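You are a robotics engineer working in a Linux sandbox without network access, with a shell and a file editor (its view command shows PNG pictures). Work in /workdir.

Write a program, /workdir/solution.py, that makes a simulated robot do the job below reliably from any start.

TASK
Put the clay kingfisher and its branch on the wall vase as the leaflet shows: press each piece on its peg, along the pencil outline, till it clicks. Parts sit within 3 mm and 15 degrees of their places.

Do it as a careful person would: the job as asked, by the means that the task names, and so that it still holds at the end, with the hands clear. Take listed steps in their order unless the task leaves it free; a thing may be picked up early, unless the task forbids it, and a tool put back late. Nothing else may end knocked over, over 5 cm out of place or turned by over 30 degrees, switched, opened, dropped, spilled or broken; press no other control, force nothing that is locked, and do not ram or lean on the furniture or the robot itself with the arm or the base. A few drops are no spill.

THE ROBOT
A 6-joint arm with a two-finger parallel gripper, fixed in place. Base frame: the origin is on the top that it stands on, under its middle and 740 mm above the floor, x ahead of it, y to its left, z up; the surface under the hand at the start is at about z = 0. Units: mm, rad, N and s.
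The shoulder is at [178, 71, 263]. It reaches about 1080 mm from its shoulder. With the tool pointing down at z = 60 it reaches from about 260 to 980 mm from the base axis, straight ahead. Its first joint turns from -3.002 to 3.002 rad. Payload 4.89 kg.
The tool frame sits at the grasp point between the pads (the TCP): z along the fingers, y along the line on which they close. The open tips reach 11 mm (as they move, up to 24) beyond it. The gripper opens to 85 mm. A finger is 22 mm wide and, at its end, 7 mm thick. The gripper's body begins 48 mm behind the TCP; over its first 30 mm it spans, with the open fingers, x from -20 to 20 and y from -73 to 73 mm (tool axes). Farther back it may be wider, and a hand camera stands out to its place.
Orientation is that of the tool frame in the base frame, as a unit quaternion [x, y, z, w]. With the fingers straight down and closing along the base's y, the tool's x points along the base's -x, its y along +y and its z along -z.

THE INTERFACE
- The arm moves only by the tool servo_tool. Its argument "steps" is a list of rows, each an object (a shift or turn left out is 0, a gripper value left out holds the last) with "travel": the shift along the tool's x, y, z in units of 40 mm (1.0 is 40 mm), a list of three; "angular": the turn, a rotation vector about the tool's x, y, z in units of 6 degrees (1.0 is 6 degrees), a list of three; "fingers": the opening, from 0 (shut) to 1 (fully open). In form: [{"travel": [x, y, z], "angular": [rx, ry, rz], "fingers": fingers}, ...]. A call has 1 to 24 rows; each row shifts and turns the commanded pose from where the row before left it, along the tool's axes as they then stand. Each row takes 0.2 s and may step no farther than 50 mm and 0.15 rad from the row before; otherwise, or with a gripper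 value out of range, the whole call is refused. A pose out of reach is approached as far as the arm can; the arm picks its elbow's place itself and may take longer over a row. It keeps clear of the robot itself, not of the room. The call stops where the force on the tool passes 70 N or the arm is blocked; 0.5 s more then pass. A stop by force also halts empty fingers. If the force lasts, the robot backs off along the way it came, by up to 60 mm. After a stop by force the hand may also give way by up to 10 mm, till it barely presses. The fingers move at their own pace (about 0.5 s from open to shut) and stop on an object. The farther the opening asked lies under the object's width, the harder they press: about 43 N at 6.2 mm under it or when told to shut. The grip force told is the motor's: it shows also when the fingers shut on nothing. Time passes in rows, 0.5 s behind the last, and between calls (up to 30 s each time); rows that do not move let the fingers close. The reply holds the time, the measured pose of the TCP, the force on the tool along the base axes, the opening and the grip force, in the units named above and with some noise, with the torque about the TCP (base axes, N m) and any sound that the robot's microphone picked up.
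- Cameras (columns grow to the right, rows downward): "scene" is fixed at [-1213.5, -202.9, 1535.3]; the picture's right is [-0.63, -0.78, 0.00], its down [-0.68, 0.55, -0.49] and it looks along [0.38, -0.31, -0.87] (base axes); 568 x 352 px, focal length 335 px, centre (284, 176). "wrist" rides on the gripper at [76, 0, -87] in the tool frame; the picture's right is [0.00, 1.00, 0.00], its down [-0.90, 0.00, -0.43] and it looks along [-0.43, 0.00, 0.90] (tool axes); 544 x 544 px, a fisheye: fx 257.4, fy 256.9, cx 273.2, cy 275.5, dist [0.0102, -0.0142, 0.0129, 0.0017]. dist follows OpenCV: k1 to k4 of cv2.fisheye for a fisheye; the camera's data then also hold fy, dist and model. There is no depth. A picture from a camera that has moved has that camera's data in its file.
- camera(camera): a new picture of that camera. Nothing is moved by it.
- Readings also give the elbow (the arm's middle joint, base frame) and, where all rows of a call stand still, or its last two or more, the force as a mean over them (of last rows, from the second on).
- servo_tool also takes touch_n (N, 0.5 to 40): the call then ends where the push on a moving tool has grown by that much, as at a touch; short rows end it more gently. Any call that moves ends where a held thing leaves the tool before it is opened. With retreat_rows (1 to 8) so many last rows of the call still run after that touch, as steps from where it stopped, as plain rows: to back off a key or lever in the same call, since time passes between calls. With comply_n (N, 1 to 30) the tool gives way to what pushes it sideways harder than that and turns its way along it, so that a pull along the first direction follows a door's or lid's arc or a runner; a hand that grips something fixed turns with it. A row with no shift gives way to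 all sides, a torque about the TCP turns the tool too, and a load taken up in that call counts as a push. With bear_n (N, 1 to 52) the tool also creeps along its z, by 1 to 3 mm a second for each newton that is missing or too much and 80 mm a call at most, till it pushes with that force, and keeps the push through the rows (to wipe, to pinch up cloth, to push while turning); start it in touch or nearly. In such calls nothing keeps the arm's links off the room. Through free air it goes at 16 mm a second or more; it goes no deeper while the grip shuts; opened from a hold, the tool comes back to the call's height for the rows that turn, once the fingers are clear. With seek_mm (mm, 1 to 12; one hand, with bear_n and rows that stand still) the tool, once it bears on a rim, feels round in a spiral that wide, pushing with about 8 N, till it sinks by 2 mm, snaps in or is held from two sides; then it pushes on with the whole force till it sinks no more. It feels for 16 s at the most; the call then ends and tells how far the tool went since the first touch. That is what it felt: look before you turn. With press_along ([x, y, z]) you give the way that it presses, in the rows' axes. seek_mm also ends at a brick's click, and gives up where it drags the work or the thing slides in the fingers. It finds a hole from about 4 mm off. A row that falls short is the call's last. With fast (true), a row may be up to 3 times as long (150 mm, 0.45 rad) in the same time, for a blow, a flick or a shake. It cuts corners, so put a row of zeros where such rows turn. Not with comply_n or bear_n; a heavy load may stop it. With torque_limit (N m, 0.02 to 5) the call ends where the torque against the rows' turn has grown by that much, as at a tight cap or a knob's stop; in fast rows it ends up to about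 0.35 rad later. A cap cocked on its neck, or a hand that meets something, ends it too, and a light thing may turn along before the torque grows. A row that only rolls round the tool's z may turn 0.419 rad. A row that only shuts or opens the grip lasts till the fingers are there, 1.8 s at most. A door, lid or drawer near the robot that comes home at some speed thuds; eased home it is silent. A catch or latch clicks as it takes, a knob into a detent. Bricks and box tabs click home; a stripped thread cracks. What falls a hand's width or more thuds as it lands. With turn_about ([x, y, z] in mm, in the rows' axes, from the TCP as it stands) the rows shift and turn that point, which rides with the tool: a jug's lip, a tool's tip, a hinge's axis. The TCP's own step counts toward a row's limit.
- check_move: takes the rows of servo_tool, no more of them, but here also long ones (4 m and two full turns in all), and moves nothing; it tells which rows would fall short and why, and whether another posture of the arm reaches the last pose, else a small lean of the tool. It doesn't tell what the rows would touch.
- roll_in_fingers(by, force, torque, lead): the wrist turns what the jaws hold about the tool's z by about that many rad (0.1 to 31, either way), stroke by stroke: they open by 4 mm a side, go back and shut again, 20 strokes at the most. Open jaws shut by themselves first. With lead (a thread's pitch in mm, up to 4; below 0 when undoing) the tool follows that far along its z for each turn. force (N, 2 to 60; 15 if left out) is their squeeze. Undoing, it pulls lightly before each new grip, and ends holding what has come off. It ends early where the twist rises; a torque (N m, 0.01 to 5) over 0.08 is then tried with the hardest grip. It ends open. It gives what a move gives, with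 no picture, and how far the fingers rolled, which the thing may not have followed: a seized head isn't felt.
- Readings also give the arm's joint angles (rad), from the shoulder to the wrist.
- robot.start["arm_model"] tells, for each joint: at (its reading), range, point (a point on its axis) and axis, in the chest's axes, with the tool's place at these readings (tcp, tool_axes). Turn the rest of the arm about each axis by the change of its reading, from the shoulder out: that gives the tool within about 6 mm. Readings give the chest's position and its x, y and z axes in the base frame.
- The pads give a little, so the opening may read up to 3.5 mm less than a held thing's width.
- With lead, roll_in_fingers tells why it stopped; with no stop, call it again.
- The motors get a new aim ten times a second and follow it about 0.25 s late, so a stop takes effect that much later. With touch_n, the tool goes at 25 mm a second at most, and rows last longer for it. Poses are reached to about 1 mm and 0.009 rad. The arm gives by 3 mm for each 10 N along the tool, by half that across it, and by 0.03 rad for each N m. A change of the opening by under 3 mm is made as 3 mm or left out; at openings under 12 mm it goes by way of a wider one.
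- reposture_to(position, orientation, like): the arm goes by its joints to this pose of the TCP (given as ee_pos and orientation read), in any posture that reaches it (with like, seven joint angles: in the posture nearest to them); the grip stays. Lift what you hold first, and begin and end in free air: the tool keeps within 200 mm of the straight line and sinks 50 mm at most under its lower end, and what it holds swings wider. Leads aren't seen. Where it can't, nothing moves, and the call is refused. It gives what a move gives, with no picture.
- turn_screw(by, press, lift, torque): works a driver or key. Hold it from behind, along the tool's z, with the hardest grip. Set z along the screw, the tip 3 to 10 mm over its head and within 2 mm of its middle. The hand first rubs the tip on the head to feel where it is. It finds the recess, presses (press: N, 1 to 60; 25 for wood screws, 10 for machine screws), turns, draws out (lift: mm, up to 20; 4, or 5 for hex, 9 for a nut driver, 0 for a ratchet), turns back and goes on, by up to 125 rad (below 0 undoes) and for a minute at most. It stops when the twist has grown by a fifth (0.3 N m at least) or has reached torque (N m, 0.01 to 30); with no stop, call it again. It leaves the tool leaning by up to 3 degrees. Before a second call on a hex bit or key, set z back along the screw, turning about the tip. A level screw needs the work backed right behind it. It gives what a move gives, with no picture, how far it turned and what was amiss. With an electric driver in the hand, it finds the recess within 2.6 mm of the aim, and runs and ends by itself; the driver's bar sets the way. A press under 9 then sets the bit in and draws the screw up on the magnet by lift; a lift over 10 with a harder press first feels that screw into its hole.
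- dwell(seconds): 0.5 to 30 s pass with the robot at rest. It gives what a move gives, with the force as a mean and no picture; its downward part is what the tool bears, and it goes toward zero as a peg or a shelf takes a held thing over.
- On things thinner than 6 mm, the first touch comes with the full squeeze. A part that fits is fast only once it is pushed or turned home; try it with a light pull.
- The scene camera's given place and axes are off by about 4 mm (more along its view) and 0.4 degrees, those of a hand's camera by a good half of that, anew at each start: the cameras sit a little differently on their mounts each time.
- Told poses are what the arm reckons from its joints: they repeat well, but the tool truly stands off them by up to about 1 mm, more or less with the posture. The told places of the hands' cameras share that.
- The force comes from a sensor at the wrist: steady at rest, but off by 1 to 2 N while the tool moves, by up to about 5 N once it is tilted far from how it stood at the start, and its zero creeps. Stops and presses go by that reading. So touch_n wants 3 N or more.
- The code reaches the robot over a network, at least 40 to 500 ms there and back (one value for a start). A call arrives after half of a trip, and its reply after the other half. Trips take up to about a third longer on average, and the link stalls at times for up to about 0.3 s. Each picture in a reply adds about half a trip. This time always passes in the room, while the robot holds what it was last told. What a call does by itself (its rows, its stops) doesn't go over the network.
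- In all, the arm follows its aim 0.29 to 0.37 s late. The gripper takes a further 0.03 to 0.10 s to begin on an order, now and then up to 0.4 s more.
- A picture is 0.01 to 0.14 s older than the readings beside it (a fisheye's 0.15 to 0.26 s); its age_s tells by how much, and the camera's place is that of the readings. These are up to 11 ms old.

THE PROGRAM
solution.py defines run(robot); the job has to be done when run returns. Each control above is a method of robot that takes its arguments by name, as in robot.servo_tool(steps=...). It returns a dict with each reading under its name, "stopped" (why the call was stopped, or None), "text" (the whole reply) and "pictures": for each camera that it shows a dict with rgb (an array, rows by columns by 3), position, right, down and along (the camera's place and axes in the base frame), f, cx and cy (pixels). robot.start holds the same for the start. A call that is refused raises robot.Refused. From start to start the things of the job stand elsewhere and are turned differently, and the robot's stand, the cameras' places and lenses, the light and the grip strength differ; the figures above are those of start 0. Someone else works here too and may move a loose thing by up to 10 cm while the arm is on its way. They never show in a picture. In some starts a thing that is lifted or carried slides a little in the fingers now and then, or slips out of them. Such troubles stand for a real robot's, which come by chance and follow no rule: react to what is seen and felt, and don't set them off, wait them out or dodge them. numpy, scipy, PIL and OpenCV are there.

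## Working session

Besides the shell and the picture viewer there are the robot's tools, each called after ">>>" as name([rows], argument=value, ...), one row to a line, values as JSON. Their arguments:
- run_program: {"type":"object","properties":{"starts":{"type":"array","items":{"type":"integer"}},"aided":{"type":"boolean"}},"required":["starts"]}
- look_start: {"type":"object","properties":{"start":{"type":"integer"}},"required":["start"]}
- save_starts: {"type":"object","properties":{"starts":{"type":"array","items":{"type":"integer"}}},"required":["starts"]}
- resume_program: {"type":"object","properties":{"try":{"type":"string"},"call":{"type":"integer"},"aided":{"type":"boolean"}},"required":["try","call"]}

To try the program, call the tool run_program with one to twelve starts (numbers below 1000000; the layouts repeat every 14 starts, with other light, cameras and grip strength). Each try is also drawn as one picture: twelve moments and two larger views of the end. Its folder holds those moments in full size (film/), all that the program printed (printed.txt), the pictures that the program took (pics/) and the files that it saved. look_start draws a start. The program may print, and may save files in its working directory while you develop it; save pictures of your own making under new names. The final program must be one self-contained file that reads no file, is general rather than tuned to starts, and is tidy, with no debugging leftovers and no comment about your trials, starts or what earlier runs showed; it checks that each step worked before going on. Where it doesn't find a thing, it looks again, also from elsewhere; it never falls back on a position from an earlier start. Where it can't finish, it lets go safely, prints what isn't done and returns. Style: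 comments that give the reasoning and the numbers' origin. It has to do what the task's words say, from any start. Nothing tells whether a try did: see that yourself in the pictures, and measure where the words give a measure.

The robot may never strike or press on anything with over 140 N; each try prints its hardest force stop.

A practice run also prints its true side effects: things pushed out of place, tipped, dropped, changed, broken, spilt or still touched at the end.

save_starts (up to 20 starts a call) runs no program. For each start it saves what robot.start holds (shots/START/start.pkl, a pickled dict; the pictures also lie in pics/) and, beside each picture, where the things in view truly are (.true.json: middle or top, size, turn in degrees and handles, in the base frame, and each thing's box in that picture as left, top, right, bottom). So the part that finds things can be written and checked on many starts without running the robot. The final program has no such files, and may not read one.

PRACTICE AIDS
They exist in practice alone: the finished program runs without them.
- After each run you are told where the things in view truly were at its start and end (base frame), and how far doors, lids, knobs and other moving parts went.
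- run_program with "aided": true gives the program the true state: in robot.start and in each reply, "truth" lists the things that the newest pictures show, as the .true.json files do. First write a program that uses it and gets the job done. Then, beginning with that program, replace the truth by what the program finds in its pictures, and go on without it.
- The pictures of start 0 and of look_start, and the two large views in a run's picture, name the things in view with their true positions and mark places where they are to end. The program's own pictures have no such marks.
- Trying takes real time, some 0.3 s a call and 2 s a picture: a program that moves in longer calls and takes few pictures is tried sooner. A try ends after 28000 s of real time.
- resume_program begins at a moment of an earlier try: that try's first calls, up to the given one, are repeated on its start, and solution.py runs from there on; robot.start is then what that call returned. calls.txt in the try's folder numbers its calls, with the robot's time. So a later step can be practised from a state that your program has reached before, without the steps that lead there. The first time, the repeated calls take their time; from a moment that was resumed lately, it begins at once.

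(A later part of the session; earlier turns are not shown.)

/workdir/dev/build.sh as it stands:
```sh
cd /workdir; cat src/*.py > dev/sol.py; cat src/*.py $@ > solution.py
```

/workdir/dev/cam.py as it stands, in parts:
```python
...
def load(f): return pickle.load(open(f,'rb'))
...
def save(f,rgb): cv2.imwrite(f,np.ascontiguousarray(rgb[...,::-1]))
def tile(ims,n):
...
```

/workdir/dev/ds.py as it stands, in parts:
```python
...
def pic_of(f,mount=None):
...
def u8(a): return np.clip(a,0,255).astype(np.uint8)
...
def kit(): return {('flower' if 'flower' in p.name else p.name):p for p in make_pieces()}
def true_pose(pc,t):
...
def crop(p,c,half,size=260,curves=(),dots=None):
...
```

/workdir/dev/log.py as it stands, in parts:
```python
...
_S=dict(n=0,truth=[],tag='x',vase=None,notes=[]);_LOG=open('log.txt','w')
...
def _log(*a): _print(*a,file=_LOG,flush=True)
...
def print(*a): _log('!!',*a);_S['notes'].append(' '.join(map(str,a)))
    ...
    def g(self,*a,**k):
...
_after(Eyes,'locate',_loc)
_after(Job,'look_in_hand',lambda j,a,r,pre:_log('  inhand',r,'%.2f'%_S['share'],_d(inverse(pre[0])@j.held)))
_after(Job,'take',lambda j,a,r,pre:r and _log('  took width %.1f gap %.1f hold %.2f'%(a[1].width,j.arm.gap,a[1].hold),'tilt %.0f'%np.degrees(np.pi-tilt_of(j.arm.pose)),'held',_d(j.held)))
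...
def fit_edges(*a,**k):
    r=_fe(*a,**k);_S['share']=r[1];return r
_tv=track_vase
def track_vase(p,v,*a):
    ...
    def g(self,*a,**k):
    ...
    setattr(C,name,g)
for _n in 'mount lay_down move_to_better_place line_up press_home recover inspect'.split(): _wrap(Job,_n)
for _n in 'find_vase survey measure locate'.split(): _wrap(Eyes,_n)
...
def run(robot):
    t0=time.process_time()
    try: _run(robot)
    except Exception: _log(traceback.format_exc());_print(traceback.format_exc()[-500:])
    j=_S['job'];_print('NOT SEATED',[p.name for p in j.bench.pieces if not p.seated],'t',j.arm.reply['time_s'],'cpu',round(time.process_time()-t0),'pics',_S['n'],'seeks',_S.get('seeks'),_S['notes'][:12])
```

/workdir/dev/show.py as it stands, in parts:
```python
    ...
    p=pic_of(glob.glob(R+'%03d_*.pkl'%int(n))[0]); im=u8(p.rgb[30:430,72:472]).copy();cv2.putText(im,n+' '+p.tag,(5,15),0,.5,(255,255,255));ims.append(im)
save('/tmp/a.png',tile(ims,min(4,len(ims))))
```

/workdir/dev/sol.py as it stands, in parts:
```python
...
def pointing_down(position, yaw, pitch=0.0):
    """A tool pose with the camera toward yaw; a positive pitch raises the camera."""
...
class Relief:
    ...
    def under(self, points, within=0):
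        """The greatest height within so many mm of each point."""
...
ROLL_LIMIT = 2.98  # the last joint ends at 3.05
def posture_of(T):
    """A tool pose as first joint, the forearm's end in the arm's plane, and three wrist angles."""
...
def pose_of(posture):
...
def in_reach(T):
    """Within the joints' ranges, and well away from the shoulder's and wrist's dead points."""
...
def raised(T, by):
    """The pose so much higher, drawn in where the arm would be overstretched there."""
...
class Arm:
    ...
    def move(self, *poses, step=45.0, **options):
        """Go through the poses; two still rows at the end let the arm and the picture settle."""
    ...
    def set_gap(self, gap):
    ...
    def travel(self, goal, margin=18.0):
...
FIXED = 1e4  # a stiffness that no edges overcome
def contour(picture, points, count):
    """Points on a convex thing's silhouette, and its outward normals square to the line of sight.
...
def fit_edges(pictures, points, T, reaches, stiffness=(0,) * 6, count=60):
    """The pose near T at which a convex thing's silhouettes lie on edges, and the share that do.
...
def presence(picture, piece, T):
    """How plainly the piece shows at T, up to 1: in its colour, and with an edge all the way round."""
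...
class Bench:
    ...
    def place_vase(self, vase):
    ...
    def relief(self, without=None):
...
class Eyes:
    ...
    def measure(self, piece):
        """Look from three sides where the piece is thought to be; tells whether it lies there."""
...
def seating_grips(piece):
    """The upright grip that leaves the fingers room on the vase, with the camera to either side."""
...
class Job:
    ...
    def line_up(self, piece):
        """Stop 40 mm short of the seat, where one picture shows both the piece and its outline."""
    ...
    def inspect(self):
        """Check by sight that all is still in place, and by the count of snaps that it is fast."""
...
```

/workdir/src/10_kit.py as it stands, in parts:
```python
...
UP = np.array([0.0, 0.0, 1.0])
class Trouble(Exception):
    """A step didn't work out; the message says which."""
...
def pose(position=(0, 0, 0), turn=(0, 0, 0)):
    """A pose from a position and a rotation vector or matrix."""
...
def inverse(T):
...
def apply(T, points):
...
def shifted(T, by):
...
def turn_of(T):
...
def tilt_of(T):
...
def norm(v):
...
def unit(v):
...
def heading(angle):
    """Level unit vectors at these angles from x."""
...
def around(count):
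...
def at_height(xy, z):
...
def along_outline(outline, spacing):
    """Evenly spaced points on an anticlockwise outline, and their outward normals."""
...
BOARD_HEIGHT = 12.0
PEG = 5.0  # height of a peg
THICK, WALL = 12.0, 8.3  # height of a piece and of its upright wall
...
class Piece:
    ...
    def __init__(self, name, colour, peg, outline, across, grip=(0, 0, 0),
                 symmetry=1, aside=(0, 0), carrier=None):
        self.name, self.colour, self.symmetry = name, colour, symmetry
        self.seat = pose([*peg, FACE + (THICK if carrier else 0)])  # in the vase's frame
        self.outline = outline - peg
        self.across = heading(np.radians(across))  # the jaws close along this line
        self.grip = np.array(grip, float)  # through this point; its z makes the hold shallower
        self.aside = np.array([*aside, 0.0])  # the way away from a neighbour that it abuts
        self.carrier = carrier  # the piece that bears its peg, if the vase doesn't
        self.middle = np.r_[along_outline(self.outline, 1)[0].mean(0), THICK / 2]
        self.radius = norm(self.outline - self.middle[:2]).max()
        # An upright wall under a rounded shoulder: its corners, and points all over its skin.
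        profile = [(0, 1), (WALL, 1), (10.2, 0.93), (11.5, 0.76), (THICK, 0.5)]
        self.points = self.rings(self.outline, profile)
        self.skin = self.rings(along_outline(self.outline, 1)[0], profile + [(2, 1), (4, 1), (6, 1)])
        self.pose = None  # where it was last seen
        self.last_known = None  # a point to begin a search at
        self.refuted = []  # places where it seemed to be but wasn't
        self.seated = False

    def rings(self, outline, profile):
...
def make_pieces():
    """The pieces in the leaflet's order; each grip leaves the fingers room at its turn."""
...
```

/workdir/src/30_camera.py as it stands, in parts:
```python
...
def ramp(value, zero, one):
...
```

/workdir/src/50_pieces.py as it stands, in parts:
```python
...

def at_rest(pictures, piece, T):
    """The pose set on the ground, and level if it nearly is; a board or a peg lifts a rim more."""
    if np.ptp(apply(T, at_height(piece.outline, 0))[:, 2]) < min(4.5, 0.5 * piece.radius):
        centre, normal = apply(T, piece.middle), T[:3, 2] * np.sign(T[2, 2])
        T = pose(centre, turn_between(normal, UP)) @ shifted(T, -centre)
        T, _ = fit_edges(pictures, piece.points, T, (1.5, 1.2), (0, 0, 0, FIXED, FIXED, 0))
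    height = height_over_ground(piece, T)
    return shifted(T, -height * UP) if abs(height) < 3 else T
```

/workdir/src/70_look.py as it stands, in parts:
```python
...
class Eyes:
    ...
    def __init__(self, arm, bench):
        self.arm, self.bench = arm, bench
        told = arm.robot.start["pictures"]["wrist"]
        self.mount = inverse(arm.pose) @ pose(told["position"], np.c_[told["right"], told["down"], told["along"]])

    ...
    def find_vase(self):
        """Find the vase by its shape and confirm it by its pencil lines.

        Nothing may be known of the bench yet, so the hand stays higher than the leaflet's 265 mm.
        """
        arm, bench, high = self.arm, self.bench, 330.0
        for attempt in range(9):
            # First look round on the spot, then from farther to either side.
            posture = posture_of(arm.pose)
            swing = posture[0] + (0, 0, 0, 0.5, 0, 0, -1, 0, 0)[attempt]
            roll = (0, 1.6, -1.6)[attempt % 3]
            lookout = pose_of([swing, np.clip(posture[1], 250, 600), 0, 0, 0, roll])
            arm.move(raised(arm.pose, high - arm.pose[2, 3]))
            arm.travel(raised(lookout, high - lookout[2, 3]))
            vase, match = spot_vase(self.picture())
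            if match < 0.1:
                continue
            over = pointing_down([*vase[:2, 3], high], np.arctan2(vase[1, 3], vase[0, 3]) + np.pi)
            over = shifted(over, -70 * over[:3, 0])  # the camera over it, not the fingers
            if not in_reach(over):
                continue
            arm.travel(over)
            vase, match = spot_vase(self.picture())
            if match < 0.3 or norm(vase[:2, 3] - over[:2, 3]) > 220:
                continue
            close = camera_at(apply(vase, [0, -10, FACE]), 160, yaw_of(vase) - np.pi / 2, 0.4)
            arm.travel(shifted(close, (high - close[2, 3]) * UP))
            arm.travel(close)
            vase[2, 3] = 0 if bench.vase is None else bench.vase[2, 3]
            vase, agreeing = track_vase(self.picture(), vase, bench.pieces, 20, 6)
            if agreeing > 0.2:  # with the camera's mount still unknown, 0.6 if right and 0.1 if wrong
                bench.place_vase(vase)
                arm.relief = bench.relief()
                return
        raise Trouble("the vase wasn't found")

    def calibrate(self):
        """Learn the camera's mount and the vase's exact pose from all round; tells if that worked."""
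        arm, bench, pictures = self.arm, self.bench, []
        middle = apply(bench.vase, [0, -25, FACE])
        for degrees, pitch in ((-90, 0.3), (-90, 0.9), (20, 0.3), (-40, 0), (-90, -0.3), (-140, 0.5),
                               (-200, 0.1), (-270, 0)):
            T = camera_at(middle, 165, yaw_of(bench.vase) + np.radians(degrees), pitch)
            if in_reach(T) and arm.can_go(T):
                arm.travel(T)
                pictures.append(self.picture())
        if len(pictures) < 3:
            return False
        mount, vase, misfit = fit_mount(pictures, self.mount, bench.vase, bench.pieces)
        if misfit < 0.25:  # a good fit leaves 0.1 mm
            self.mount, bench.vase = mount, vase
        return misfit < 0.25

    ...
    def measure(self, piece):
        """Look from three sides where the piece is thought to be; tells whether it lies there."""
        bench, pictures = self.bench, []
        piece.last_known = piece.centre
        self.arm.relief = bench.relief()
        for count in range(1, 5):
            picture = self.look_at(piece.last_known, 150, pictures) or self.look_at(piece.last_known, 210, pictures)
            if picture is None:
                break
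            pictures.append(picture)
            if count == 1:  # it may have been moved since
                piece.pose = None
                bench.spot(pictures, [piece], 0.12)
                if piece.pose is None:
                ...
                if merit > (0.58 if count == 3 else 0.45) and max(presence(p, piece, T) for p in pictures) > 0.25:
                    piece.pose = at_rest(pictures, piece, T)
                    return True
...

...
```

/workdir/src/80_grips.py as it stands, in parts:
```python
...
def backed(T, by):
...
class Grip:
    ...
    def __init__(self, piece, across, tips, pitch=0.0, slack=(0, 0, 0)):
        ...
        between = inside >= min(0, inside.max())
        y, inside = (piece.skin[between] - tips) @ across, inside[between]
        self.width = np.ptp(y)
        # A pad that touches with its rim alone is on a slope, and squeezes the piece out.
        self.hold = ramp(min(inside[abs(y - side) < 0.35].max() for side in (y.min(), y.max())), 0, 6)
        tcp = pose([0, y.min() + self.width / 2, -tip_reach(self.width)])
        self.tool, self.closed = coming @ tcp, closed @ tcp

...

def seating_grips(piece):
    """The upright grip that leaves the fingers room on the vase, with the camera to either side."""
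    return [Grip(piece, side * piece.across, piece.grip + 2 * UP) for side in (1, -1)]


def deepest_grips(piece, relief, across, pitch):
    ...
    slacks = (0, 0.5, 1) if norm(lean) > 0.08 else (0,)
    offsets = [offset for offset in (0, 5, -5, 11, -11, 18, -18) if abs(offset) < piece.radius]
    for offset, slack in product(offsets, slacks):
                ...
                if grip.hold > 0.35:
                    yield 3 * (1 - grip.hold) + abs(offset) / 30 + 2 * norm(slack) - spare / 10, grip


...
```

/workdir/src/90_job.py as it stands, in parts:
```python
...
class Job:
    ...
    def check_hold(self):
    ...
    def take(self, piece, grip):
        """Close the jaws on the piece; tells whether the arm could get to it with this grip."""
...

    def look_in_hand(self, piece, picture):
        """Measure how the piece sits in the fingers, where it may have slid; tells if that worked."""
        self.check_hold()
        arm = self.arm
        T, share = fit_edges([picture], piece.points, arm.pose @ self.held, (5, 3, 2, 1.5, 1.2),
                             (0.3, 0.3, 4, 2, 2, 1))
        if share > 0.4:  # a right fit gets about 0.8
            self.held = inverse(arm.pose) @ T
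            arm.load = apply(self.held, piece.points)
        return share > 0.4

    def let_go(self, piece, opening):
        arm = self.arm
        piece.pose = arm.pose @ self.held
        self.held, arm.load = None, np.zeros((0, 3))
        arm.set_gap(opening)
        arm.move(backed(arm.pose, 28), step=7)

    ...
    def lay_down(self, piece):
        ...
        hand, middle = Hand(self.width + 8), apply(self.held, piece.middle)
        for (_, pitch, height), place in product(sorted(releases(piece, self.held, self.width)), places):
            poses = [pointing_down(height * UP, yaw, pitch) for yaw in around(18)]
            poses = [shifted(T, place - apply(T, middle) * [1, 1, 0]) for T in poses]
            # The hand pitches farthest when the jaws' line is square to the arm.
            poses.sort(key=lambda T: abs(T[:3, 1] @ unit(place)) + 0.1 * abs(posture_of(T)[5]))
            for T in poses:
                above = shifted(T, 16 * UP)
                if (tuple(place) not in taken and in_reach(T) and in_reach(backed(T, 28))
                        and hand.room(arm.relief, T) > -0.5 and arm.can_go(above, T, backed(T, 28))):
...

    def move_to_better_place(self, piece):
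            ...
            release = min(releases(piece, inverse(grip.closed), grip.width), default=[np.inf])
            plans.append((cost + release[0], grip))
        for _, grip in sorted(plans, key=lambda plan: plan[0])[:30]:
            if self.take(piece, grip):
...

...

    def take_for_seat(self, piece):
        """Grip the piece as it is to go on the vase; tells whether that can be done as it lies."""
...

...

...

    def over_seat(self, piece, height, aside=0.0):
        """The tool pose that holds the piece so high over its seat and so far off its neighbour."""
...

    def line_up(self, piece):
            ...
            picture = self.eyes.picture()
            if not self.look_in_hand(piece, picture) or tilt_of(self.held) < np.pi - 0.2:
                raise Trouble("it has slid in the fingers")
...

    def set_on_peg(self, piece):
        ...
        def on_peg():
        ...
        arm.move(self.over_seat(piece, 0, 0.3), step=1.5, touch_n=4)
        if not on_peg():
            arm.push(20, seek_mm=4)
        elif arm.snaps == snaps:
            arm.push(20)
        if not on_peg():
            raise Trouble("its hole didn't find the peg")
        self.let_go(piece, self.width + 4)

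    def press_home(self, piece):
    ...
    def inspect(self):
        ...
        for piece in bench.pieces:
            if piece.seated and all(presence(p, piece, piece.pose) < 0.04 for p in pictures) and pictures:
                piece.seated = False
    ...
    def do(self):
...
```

```bash
cd /workdir && W=110 dev/lg 014_start2 twig | grep -v '^move_to\|^lay_down' | head -22; echo; W=110 dev/lg 014_start2 beak | grep -v '^move_to\|^lay_down\|^recover\|merit' | head -42
```

```text
  merit 0.88 [0.88, 0.87, 0.78]
  located [739.4  23.   18. ] tilt 0 yaw 165 ('err', array([-0.7, -0.7,  0. ]), 0, 165.0)
  took width 12.0 gap 12.5 hold 1.00 tilt 0 held [-1.   0.  25.5] [-180.   -9.   -1.]
  inhand True 0.58 [ 0.6  0.2 -0. ] [0. 0. 0.]
  merit 0.76 [0.87, 0.85, 0.91]
  located [ 664.1 -113.7    6. ] tilt 0 yaw 154 ('err', array([ 0.1, -0.3,  0. ]), 0, 155.0)
  took width 12.0 gap 12.5 hold 1.00 tilt 0 held [-0.   0.  25.7] [179.   9.  -0.]
  inhand True 0.79 [ 0.4 -0.2  0. ] [ 0. -0. -0.]
  merit 0.74 [0.86, 0.83, 0.91]
  located [ 663.4 -113.5    6. ] tilt 0 yaw 154 ('err', array([ 0.4, -0.1,  0. ]), 0, 155.0)
  took width 12.0 gap 12.5 hold 1.00 tilt 0 held [-0.1  0.  24.9] [-180.   -8.   -0.]
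  inhand True 0.77 [ 0.7  0.  -0. ] [ 0. -0.  0.]
  merit 0.78 [0.83, 0.89, 0.85]
  located [ 664.1 -113.9    6. ] tilt 0 yaw 155 ('err', array([ 0.1, -0.5,  0. ]), 0, 155.0)
  took width 12.0 gap 12.5 hold 1.00 tilt 0 held [-0.3  0.  25.8] [-180.   -8.    1.]
  inhand True 0.79 [ 0.4 -0.1  0. ] [ 0. -0. -0.]
  merit 0.76 [0.84, 0.91, 0.85]
  located [ 663.1 -113.5    6. ] tilt 0 yaw 155 ('err', array([ 0.1, -0.1,  0. ]), 0, 155.0)
  took width 12.0 gap 12.5 hold 1.00 tilt 0 held [-0.7  0.  25.3] [179.   8.  -0.]
  inhand True 0.79 [ 0.5 -0.1 -0. ] [ 0. -0. -0.]
  merit 0.75 [0.85, 0.9, 0.84]
  located [ 663.8 -113.1    6. ] tilt 0 yaw 155 ('err', array([-0.3, -0.7,  0. ]), 0, 155.0)

  located [273.4 111.7  18. ] tilt 0 yaw -30 ('err', array([ 0. , -0.2,  0. ]), 0, -30.0)
!! beak: the jaws didn't close on it as they should
  located [273.7 112.9  18. ] tilt 0 yaw -30 ('err', array([ 0.3, -0. ,  0. ]), 0, -30.0)
!! beak: the jaws didn't close on it as they should
  located [273.6 112.3  18. ] tilt 0 yaw -30 ('err', array([ 0.1, -0.6,  0. ]), 0, -30.0)
!! beak: the jaws didn't close on it as they should
  located [272.4 112.7  18. ] tilt 0 yaw -30 ('err', array([-0. , -0.2,  0. ]), 0, -30.0)
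!! beak: the jaws didn't close on it as they should
  located [271.5 113.2  18. ] tilt 0 yaw -31 ('err', array([ 0.1, -0.7,  0. ]), 0, -31.0)
  took width 11.5 gap 10.3 hold 0.37 tilt 15 held [13.8  0.2 34.1] [  1. 165.   0.]
!! beak: it slipped out of the fingers
  located [269.6 114.   18. ] tilt 0 yaw -28 ('err', array([ 0.2, -0.8,  0. ]), 0, -28.0)
  took width 11.5 gap 9.9 hold 0.37 tilt 15 held [13.7  0.2 34.5] [  1. 165.   1.]
!! beak: it slipped out of the fingers
  located [266.3 115.9  18. ] tilt 0 yaw -29 ('err', array([-0.1,  0.1,  0. ]), 0, -29.0)
!! beak: the jaws didn't close on it as they should
  located [263.7 115.6  18. ] tilt 0 yaw -30 ('err', array([ 0.3, -0.3,  0. ]), 0, -30.0)
  took width 9.2 gap 9.1 hold 0.53 tilt 60 held [-1.8  0.2 43.2] [  1. 120.   1.]
  inhand True 0.90 [-0.1 -0.4  0. ] [0. 0. 0.]
  located [ 541.9 -115.9    6. ] tilt 0 yaw -18 ('err', array([-0.4, -1.2,  0. ]), 0, -18.0)
  took width 13.5 gap 14.1 hold 0.59 tilt 0 held [ 6.7  0.2 26.7] [  -1. -180.   -0.]
  inhand True 0.90 [-0.1 -0.1  0. ] [0. 0. 0.]
  vase [0.4 0.6 0. ] [0. 0. 0.] 0.92
  push 20 {'seek_mm': 4} [0.5 0.  3.4] [ 0.  0. -0.] -> [-0.2 -0.3 -0.7] [-1.  1. -0.] 13
```

```bash
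cd /workdir && grep -B3 "didn't close" runs/014_start{2,4,11}/log.txt | grep -v '^--' | awk 'NR%4==1' | cut -c1-110; grep ' vase ' runs/014_start1/log.txt | head -8 | tr '\n' ';'; cat > /tmp/a.py <<'E'
from ds import *
for R in sorted(glob.glob('/workdir/runs/014_*')):
    fs=sorted(glob.glob(R+'/[0-9]*.pkl'));a=pickle.load(open(fs[0],'rb'));b=pickle.load(open(fs[-1],'rb'));D=inverse(a['mount'])@b['mount']
    print(R[-8:],D[:3,3].round(1),np.degrees(turn_of(D)).round(1),b['vase'][2,3].round(1))
    if R.endswith('t2'):
        q=kit()['twig'];print([[posture_of(T@g.tool)[5].round(2) for T in (b['vase']@q.seat,pose([664,-114,0],np.radians(155)*UP))] for g in seating_grips(q)])
    P=[pic_of(f) for f in sorted(glob.glob(R+'/*inspect.pkl'))[-2:]];print('   ',[round(max(presence(p,q,b['vase']@q.seat) for p in P),2) for q in make_pieces()])
E
dev/py /tmp/a.py
```

```text
runs/014_start2/log.txt-      338.3 2  [280.1 108.3  46.6] F [ 1. -2. 24.] gap 4.2  
runs/014_start2/log.txt-      373.4 2  [280.3 108.4  46.7] F [ 0. -0. 26.] gap 4.2  
runs/014_start2/log.txt-      404.4 2  [279.8 108.2  46.7] F [-3. -1. 29.] gap 3.4  
runs/014_start2/log.txt-      434.2 2  [279.6 108.2  46.6] F [-1. -1. 25.] gap 4.2  
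runs/014_start2/log.txt-      1524.8 2  [273.  111.3  46.7] F [-1. -2. 25.] gap 4.2  
runs/014_start4/log.txt-      398.0 2  [ 274.5 -121.8   46.2] F [-0.  1. 24.] gap 4.5  
runs/014_start11/log.txt-      1257.1 2  [194.6 126.3  28.5] F [-0.  2. -0.] gap 0.0  
  vase [-0.6 -6.7  0. ] [ 0.  0. -0.] 0.19;  vase [-0.9 -6.5  0. ] [ 0.  0. -0.] 0.17;  vase [-0.5 -7.2  0. ] [0. 0. 0.] 0.13;  vase [-0.5 -7.   0. ] [ 0.  0. -1.] 0.19;  vase [-0.5 -7.2  0. ] [0. 0. 0.] 0.14;  vase [-0.9 -6.6  0. ] [ 0.  0. -0.] 0.19;  vase [-0.5 -6.9  0. ] [ 0.  0. -1.] 0.21;  vase [0.7 1.2 0. ] [ 0.  0. -0.] 0.22;4_start0 [ 0.4 -0.3 -0. ] [-0.1 -0.1 -0.1] 0.1
    [0.66, 0.66, 0.94, 0.45, 0.23, 0.89, 0.64, 0.48, 0.8, 0.86, 0.89, 0.91, 0.88, 0.73]
4_start1 [-3.   1.5  7.4] [-0.1 -0.1 -0.2] 0.5
    [0.55, 0.61, 0.96, 0.32, 0.33, 0.9, 0.56, 0.63, 0.73, 0.73, 0.88, 0.93, 0.91, 0.76]
_start11 [-2.3  4.2  1.6] [-0.  -0.   0.2] 0.9
    [0.62, 0.53, 0.93, 0.44, 0.2, 0.89, 0.49, 0.57, 0.68, 0.74, 0.87, 0.92, 0.86, 0.71]
4_start2 [ 0.3 -3.3  3. ] [-0.1  0.1 -0.1] 0.1
[[-0.26, 3.08], [2.88, -0.07]]
    [0.51, 0.72, 0.87, 0.3, 0.3, 0.82, 0.08, 0.67, 0.62, 0.8, 0.82, 0.9, 0.8, 0.52]
4_start3 [-0.1  1.6  0.8] [-0.1  0.  -0. ] 0.2
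    [0.56, 0.51, 0.92, 0.21, 0.34, 0.85, 0.59, 0.47, 0.7, 0.69, 0.84, 0.91, 0.74, 0.67]
4_start4 [ 0.7 -2.  -2.1] [-0.1 -0.2  0.2] 0.2
    [0.67, 0.58, 0.95, 0.36, 0.29, 0.88, 0.61, 0.52, 0.78, 0.83, 0.9, 0.91, 0.85, 0.72]
```

```bash
cd /workdir && cat > /tmp/a.py <<'E'
from ds import *
q=kit()['beak'];ims=[]
for R in ('014_start2','014_start4','014_start3','014_start0'):
  for f in sorted(glob.glob(f'/workdir/runs/{R}/*beak-measure.pkl'))[-3:]:
    p=pic_of(f);t=[t for t in p.truth if 'beak' in t['name']]
    if t: 
        T=true_pose(q,t[0]);c=apply(T,q.middle);d=unit(p.pose[:3,3]-c)@T[:3,:3]
        T,_=fit_edges([p],q.points,T,(2,1.2),(0,0,FIXED,FIXED,FIXED,0))
        im=crop(p,c,36,300,[contour(p,apply(T,q.points),30)[0]]);im=u8(255*(im/255.)**.6);cv2.putText(im,str(d.round(1)),(3,12),0,.4,(255,255,255));ims.append(im)
save('/tmp/a.png',tile(ims[:10],5))
E
dev/py /tmp/a.py
```

```text
(no output)
```

View /tmp/a.png

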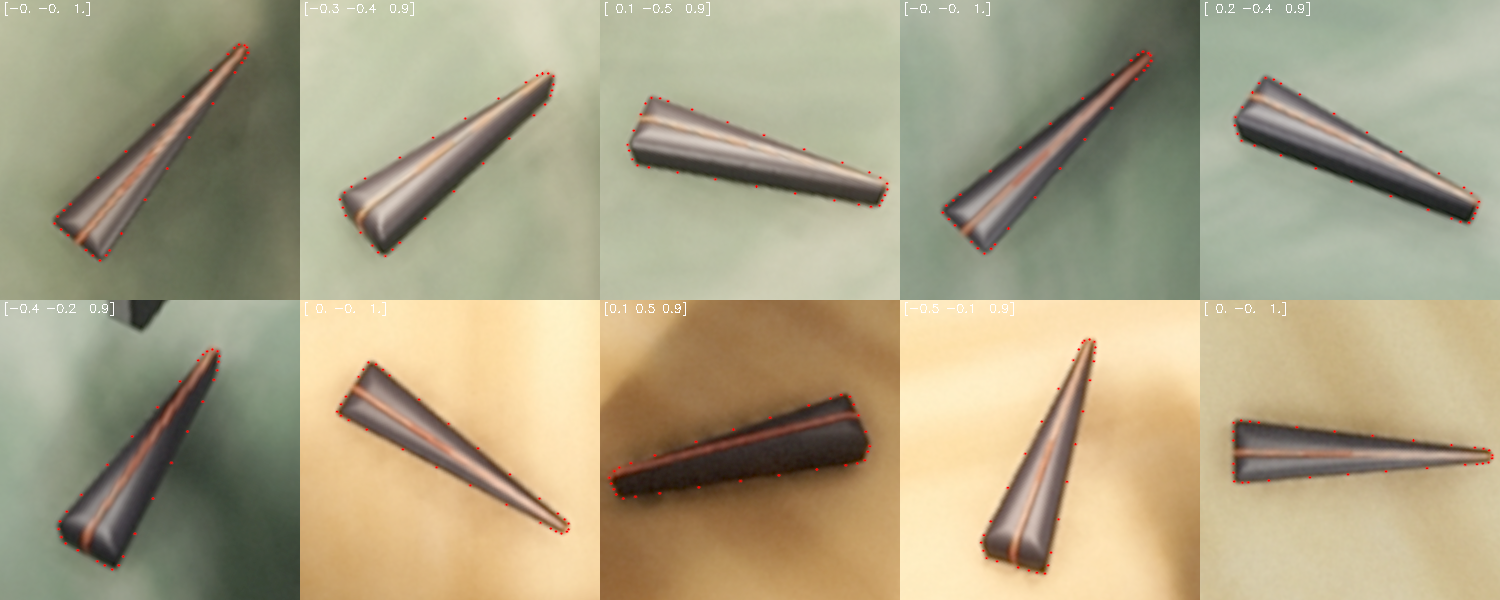

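```bash
cd /workdir
python3 - <<'E'
def sub(f,a,b):
    s=open(f).read(); assert s.count(a)==1,(f,a); open(f,'w').write(s.replace(a,b))
f='src/10_kit.py'
sub(f,"profile + [(2, 1), (4, 1), (6, 1)])","profile + [(z, 1) for z in range(1, 8)])")
sub(f,"        self.seated = False\n","        self.tried = []  # grips that it has been moved with\n        self.seated = False\n")
f='src/80_grips.py'
sub(f,'''        y, inside = (piece.skin[between] - tips) @ across, inside[between]
        self.width = np.ptp(y)
        # A pad that touches with its rim alone is on a slope, and squeezes the piece out.
        self.hold = ramp(min(inside[abs(y - side) < 0.35].max() for side in (y.min(), y.max())), 0, 6)
''','''        y, heights = (piece.skin[between] - tips) @ across, piece.skin[between, 2]
        self.width = np.ptp(y)
        # A pad that touches with its rim alone, or up at the shoulder, squeezes the piece out.
        firm = (inside[between] > 1) & (heights < WALL)
        self.hold = ramp(min(len(set(heights[firm & (abs(y - side) < 0.35)]))
                             for side in (y.min(), y.max())), 0, 5)  # 1 for 5 mm of wall
''')
sub(f,"(0, 5, -5, 11, -11, 18, -18) if abs(offset) < piece.radius]","(0, 5, -5, 11, -11, 18, -18, 26, -26) if abs(offset) < piece.radius + 6]")
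sub(f,"abs(offset) / 30","abs(offset) / 40")
f='src/70_look.py'
sub(f,'''        for attempt in range(9):
            # First look round on the spot, then from farther to either side.
            posture = posture_of(arm.pose)
            swing = posture[0] + (0, 0, 0, 0.5, 0, 0, -1, 0, 0)[attempt]
            roll = (0, 1.6, -1.6)[attempt % 3]
            lookout = pose_of([swing, np.clip(posture[1], 250, 600), 0, 0, 0, roll])
            arm.move(raised(arm.pose, high - arm.pose[2, 3]))
            arm.travel(raised(lookout, high - lookout[2, 3]))
''','''        for pitch, roll in product((0, -0.3), (0, 1.6, -1.6, 2.7)):
            lookout = pointing_down([*self.home[:2, 3], high], posture_of(self.home)[0] + np.pi + roll, pitch)
            if not in_reach(lookout):
                continue
            arm.move(raised(arm.pose, high - arm.pose[2, 3]))
            arm.travel(lookout)
''')
sub(f,'''        Nothing may be known of the bench yet, so the hand stays higher than the leaflet's 265 mm.
''','''        Nothing may be known of the room yet, so the hand looks round from where it began, leaves
        that place only for the vase, and stays higher than the leaflet's 265 mm on the way.
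''')
sub(f,"        self.arm, self.bench = arm, bench\n","        self.arm, self.bench, self.home = arm, bench, arm.pose\n        self.calibrated = False\n")
sub(f,'''            vase, agreeing = track_vase(self.picture(), vase, bench.pieces, 20, 6)
            if agreeing > 0.2:  # with the camera's mount still unknown, 0.6 if right and 0.1 if wrong
                bench.place_vase(vase)
                arm.relief = bench.relief()
                return
        raise Trouble("the vase wasn't found")
''','''            if self.confirm_vase(vase):
                return
        raise Trouble("the vase wasn't found")

    def confirm_vase(self, vase):
        """Note the vase's pose if its pencil lines show about where they should; tells if they do."""
        picture, fits = self.picture(), []
        # Till it is calibrated, the camera may sit far enough off along its view to change the scale.
        for depth in (0,) if self.calibrated else range(-12, 13, 3):
            mount = self.mount @ pose(depth * UP)
            picture.pose = picture.tool @ mount
            fits.append((mount, *track_vase(picture, vase, self.bench.pieces, 20, 6)))
        mount, vase, agreeing = max(fits, key=lambda fit: fit[2])
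        if agreeing < 0.25:  # about 0.7 if right and 0.1 if wrong
            return False
        self.mount = mount
        self.bench.place_vase(vase)
        self.arm.relief = self.bench.relief()
        return True
''')
sub(f,'''        if misfit < 0.25:  # a good fit leaves 0.1 mm
            self.mount, bench.vase = mount, vase
        return misfit < 0.25''','''        if misfit < 0.25:  # a good fit leaves 0.1 mm
            self.mount, bench.vase, self.calibrated = mount, vase, True
        return self.calibrated''')
f='src/90_job.py'
sub(f,'''            # The hand pitches farthest when the jaws' line is square to the arm.
            poses.sort(key=lambda T: abs(T[:3, 1] @ unit(place)) + 0.1 * abs(posture_of(T)[5]))
            for T in poses:
                above = shifted(T, 16 * UP)
                if (tuple(place) not in taken and in_reach(T) and in_reach(backed(T, 28))''','''            for T in sorted(filter(in_reach, poses), key=awkwardness):
                above = shifted(T, 16 * UP)
                if (tuple(place) not in taken and in_reach(backed(T, 28))''')
sub(f,'''        for (_, pitch, height), place in product(''','''
        def awkwardness(T):
            """The hand pitches best with its jaws square to the arm, and the next grip must be easy."""
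            yaw = np.arctan2(T[1, 1], T[0, 1]) - np.arctan2(self.held[1, 1], self.held[1, 0])
            strain, _, _ = self.seating_options(piece, pose(T[:3, 3] * [1, 1, 0], yaw * UP))[0]
            return abs(T[:3, 1] @ unit(T[:3, 3])) + 0.1 * abs(posture_of(T)[5]) + 2 * max(0, strain - 2.2)

        for (_, pitch, height), place in product(''')
s=open(f).read();a=s.index("    def take_for_seat");b=s.index("    def over_seat")
s=s[:a]+'''    def seating_options(self, piece, lying):
        """Ways to take a piece that lies so: the wrist's greatest roll, the piece's pose, the grip."""
        seat = self.bench.vase @ piece.seat
        poses = [lying @ pose(turn=spin * UP) for spin in around(piece.symmetry)]
        return sorted(((max(abs(posture_of(at @ grip.tool)[5]) for at in (T, seat)), T, grip)
                       for T, grip in product(poses, seating_grips(piece))), key=lambda option: option[0])

    def take_for_seat(self, piece):
        """Grip the piece as it is to go on the vase; tells whether that can be done as it lies."""
        if tilt_of(piece.pose) < 0.01:
            for strain, T, grip in self.seating_options(piece, piece.pose):
                piece.pose = T
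                if strain < ROLL_LIMIT - 0.12 and self.take(piece, grip):
                    return True
        return False

'''+s[b:]
open(f,'w').write(s)
sub(f,'''            plans.append((cost + release[0], grip))
''','''            repeats = sum(norm(turn_of(inverse(grip.tool) @ other.tool)) < 0.2 for other in piece.tried)
            plans.append((cost + release[0] + 1.5 * repeats, grip))
''')
sub(f,'''            return False
        arm.set_gap(opening)
''','''            return False
        piece.tried.append(grip)
        arm.set_gap(opening)
''')
sub('src/10_kit.py',"# grips that it has been moved with","# grips that have been tried on it")
sub(f,"< 0.04 for p","< 0.1 for p")
sub('src/80_grips.py',"def seating_grips","@cache\ndef seating_grips")
E
bash dev/build.sh dev/log.py; W=110 dev/lg 014_start11 'fish|twig' | grep -v '^move_to\|^lay_down\|^recover' | head -24;  W=110 dev/lg 014_start1 'head' | head -8; ls runs/014_start1/*head-line* runs/014_start11/*twig-line*
```

```text
  merit 0.73 [0.87, 0.81, 0.75]
  located [ 772.5 -124.7   13.9] tilt 17 yaw -111 ('err', array([ 0.1, -0.7, -0.2]), 18, -111.0)
  took width 11.9 gap 12.5 hold 1.00 tilt 16 held [-1.6  0.  24.7] [180.   8.   3.]
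  inhand True 0.83 [-0.8 -0.3 -0.2] [ 0. -0. -0.]
  merit 0.74 [0.84, 0.78, 0.87]
  located [ 500.3 -195.     6. ] tilt 0 yaw 154 ('err', array([ 0.3, -0.6,  0. ]), 0, 155.0)
  took width 12.0 gap 12.5 hold 1.00 tilt 1 held [-0.1 -0.  25.8] [   9. -180.   -1.]
  inhand False 0.36 [0. 0. 0.] [0. 0. 0.]
!! twig: it has slid in the fingers
  merit 0.73 [0.88, 0.88, 0.75]
  located [ 592.2 -165.6    6. ] tilt 0 yaw -26 ('err', array([1.3, 0. , 0. ]), 0, -26.0)
  took width 12.0 gap 12.5 hold 1.00 tilt 0 held [-0.4 -0.  26.1] [   8. -180.   -0.]
  inhand True 0.48 [-0.2  0.2  0. ] [ 0.  0. -0.]
  vase [0.5 0.2 0. ] [0. 0. 0.] 0.88
  push 20  [-0.6 -0.3  0.6] [-0.  0.  0.] -> [-0.  -0.  -0.8] [-0.  0.  0.] 7
  merit 0.92 [0.64, 0.75, 0.67]
  located [184.3 129.3   8.4] tilt 170 yaw 95 ('err', array([1.1, 1.6, 2.4]), 180, 95.0)
!! fish: the jaws didn't close on it as they should
  merit 0.91 [0.73, 0.73, 0.72]
  located [164.1 153.9   6. ] tilt 180 yaw 118 ('err', array([-0.2,  1. ,  0. ]), 180, 118.0)
  took width 48.7 gap 48.3 hold 0.94 tilt 45 held [-1.6 -0.  15.9] [-33. -37.  79.]
  inhand True 0.86 [ 0.  0. -0.] [-0. -0. -0.]
  merit 0.75 [0.77, 0.78, 0.74]
  located [ 588.7 -135.3    9.4] tilt 90 yaw 110 ('err', array([ 0.6, -0.1,  0.1]), 90, 110.0)
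  merit 0.80 [0.9, 0.89, 0.85]
  located [495.6  88.6  18. ] tilt 0 yaw 21 ('err', array([ 0.1, -0. , -2. ]), 0, 21.0)
  took width 47.0 gap 46.8 hold 1.00 tilt 0 held [ 1.7 -0.6 23.9] [-127. -127.    1.]
  inhand False 0.29 [0. 0. 0.] [0. 0. 0.]
!! head: it has slid in the fingers
recover head
lay_down head
  merit 0.80 [0.8, 0.7, 0.89]
runs/014_start1/046_head-line_up.pkl
runs/014_start1/050_head-line_up.pkl
runs/014_start11/060_twig-line_up.pkl
runs/014_start11/064_twig-line_up.pkl
```

```bash
cd /workdir && cat > /tmp/a.py <<'E'
from ds import *
K=kit();ims=[]
for f,n in (('014_start1/046_head-line_up.pkl','head'),('014_start1/050_head-line_up.pkl','head'),('014_start11/060_twig-line_up.pkl','twig'),('014_start11/064_twig-line_up.pkl','twig')):
    p=pic_of('/workdir/runs/'+f);q=K[n];T=p.tool@p.data['held']
    print([(t['centre'],t['yaw'],t['tilt']) for t in p.truth if n in t['name']],apply(T,q.middle).round(1))
    im=crop(p,apply(T,q.middle),42,350,[contour(p,apply(T,q.points),40)[0]]);ims.append(u8(255*(im/255.)**.7))
save('/tmp/a.png',tile(ims,4))
E
dev/py /tmp/a.py
```

```text
[([673.0, -238.0, 82.0], -41.0, 2)] [ 679.3 -233.4   81. ]
[([678.0, -230.0, 84.0], -42.0, 0)] [ 676.9 -232.6   82. ]
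[([678.0, 7.0, 81.0], -1.0, 0)] [677.7   7.2  81.8]
[([677.0, 7.0, 81.0], -1.0, 0)] [677.3   7.1  81.5]
```

View /tmp/a.png

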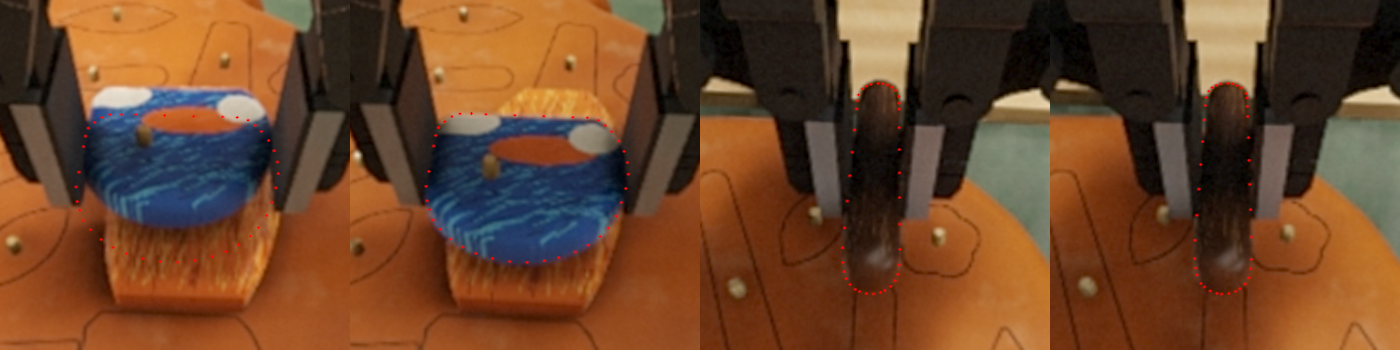

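```bash
cd /workdir
python3 - <<'E'
def sub(f,a,b):
    s=open(f).read(); assert s.count(a)==1,(f,a); open(f,'w').write(s.replace(a,b))
f='src/80_grips.py'
s=open(f).read();a=s.index("        y, heights =");b=s.index("        tcp = pose(")
s=s[:a]+'''        skin, inside = piece.skin[between], inside[between]
        y = (skin - tips) @ across
        self.width, self.hold = np.ptp(y), 1.0
        # A pad that touches with its rim alone, or up at the shoulder, squeezes the piece out;
        # a full hold is on 5 mm of wall and well inside the pad.
        for side in (y.min(), y.max()):
            firm = (abs(y - side) < 0.35) & (inside > 1) & (skin[:, 2] < WALL)
            self.hold = min(self.hold, ramp(len(set(skin[firm, 2])), 0, 5)
                            * ramp(inside[firm].max(initial=0), -2, 5.5))
'''+s[b:]
open(f,'w').write(s)
f='src/50_pieces.py'
sub(f,'''def at_rest(pictures, piece, T):
    """The pose set on the ground, and level if it nearly is; a board or a peg lifts a rim more."""
    if np.ptp(apply(T, at_height(piece.outline, 0))[:, 2]) < min(4.5, 0.5 * piece.radius):
''','''def at_rest(pictures, piece, T, relief):
    """The pose set on the ground, and level if it nearly is or if there is nothing to lean on."""
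    rim = apply(T, at_height(along_outline(piece.outline, 2)[0], 0))
    ground = relief.under(rim[:, None] + 6 * heading(around(8)))
    even = ground.min() == ground.max() <= BOARD_HEIGHT
    if np.ptp(rim[:, 2]) < min(PEG - 0.5, piece.radius / 2) or (even and abs(T[2, 2]) > 0.9):
''')
sub('src/70_look.py',"at_rest(pictures, piece, T)","at_rest(pictures, piece, T, bench.relief(without=piece))")
f='src/90_job.py'
s=open(f).read();a=s.index("    def look_in_hand");b=s.index("    def let_go")
s=s[:a]+'''    def look_in_hand(self, piece, picture):
        """Measure how the piece sits in the fingers; tells whether it has stayed within 3 mm."""
        self.check_hold()
        arm, before, fits = self.arm, self.held, []
        for slide in (0, 5, -5, 10, -10):
            T, share = fit_edges([picture], piece.points, arm.pose @ shifted(before, [slide, 0, 0]),
                                 (5, 3, 2, 1.5, 1.2), (0.3, 0.3, 4, 2, 2, 1))
            held = inverse(arm.pose) @ T
            fits.append((share - 0.01 * norm((held - before)[:3, 3]), held))
        share, held = max(fits, key=lambda fit: fit[0])
        if share < 0.25:  # most pieces get 0.8, brown ones over terracotta half of that
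            return False
        self.held, arm.load = held, apply(held, piece.points)
        return norm((held - before)[:3, 3]) < 3 and norm(turn_of(inverse(before) @ held)) < 0.15

'''+s[b:]
open(f,'w').write(s)
sub(f," or tilt_of(self.held) < np.pi - 0.2:",":")
sub(f,'''        if not on_peg():
            raise Trouble("its hole didn't find the peg")
''','''        if arm.snaps == snaps:
            sunk, held = on_peg(), self.held
            if not self.look_in_hand(piece, self.eyes.picture()) or not sunk:
                raise Trouble("its hole didn't find the peg")
            self.held = held  # measured in free air, which is more exact
''')
sub('dev/log.py',"_log('  inhand',r,'%.2f'%_S['share'],","_log('  inhand',r,np.round(_S['shares'][-5:],2),")
sub('dev/log.py',"_S['share']=r[1]","_S['shares']=_S.get('shares',[])[-5:]+[r[1]]")
sub('dev/log.py',"line_up press_home","line_up drag_clear press_home")
sub('dev/log.py',"_S['notes'][:12]","[n[:70] for n in _S['notes'][:8]]")
E
bash dev/build.sh dev/log.py; rm -rf runs/012_* runs/013_*
```

```text
(no output)
```

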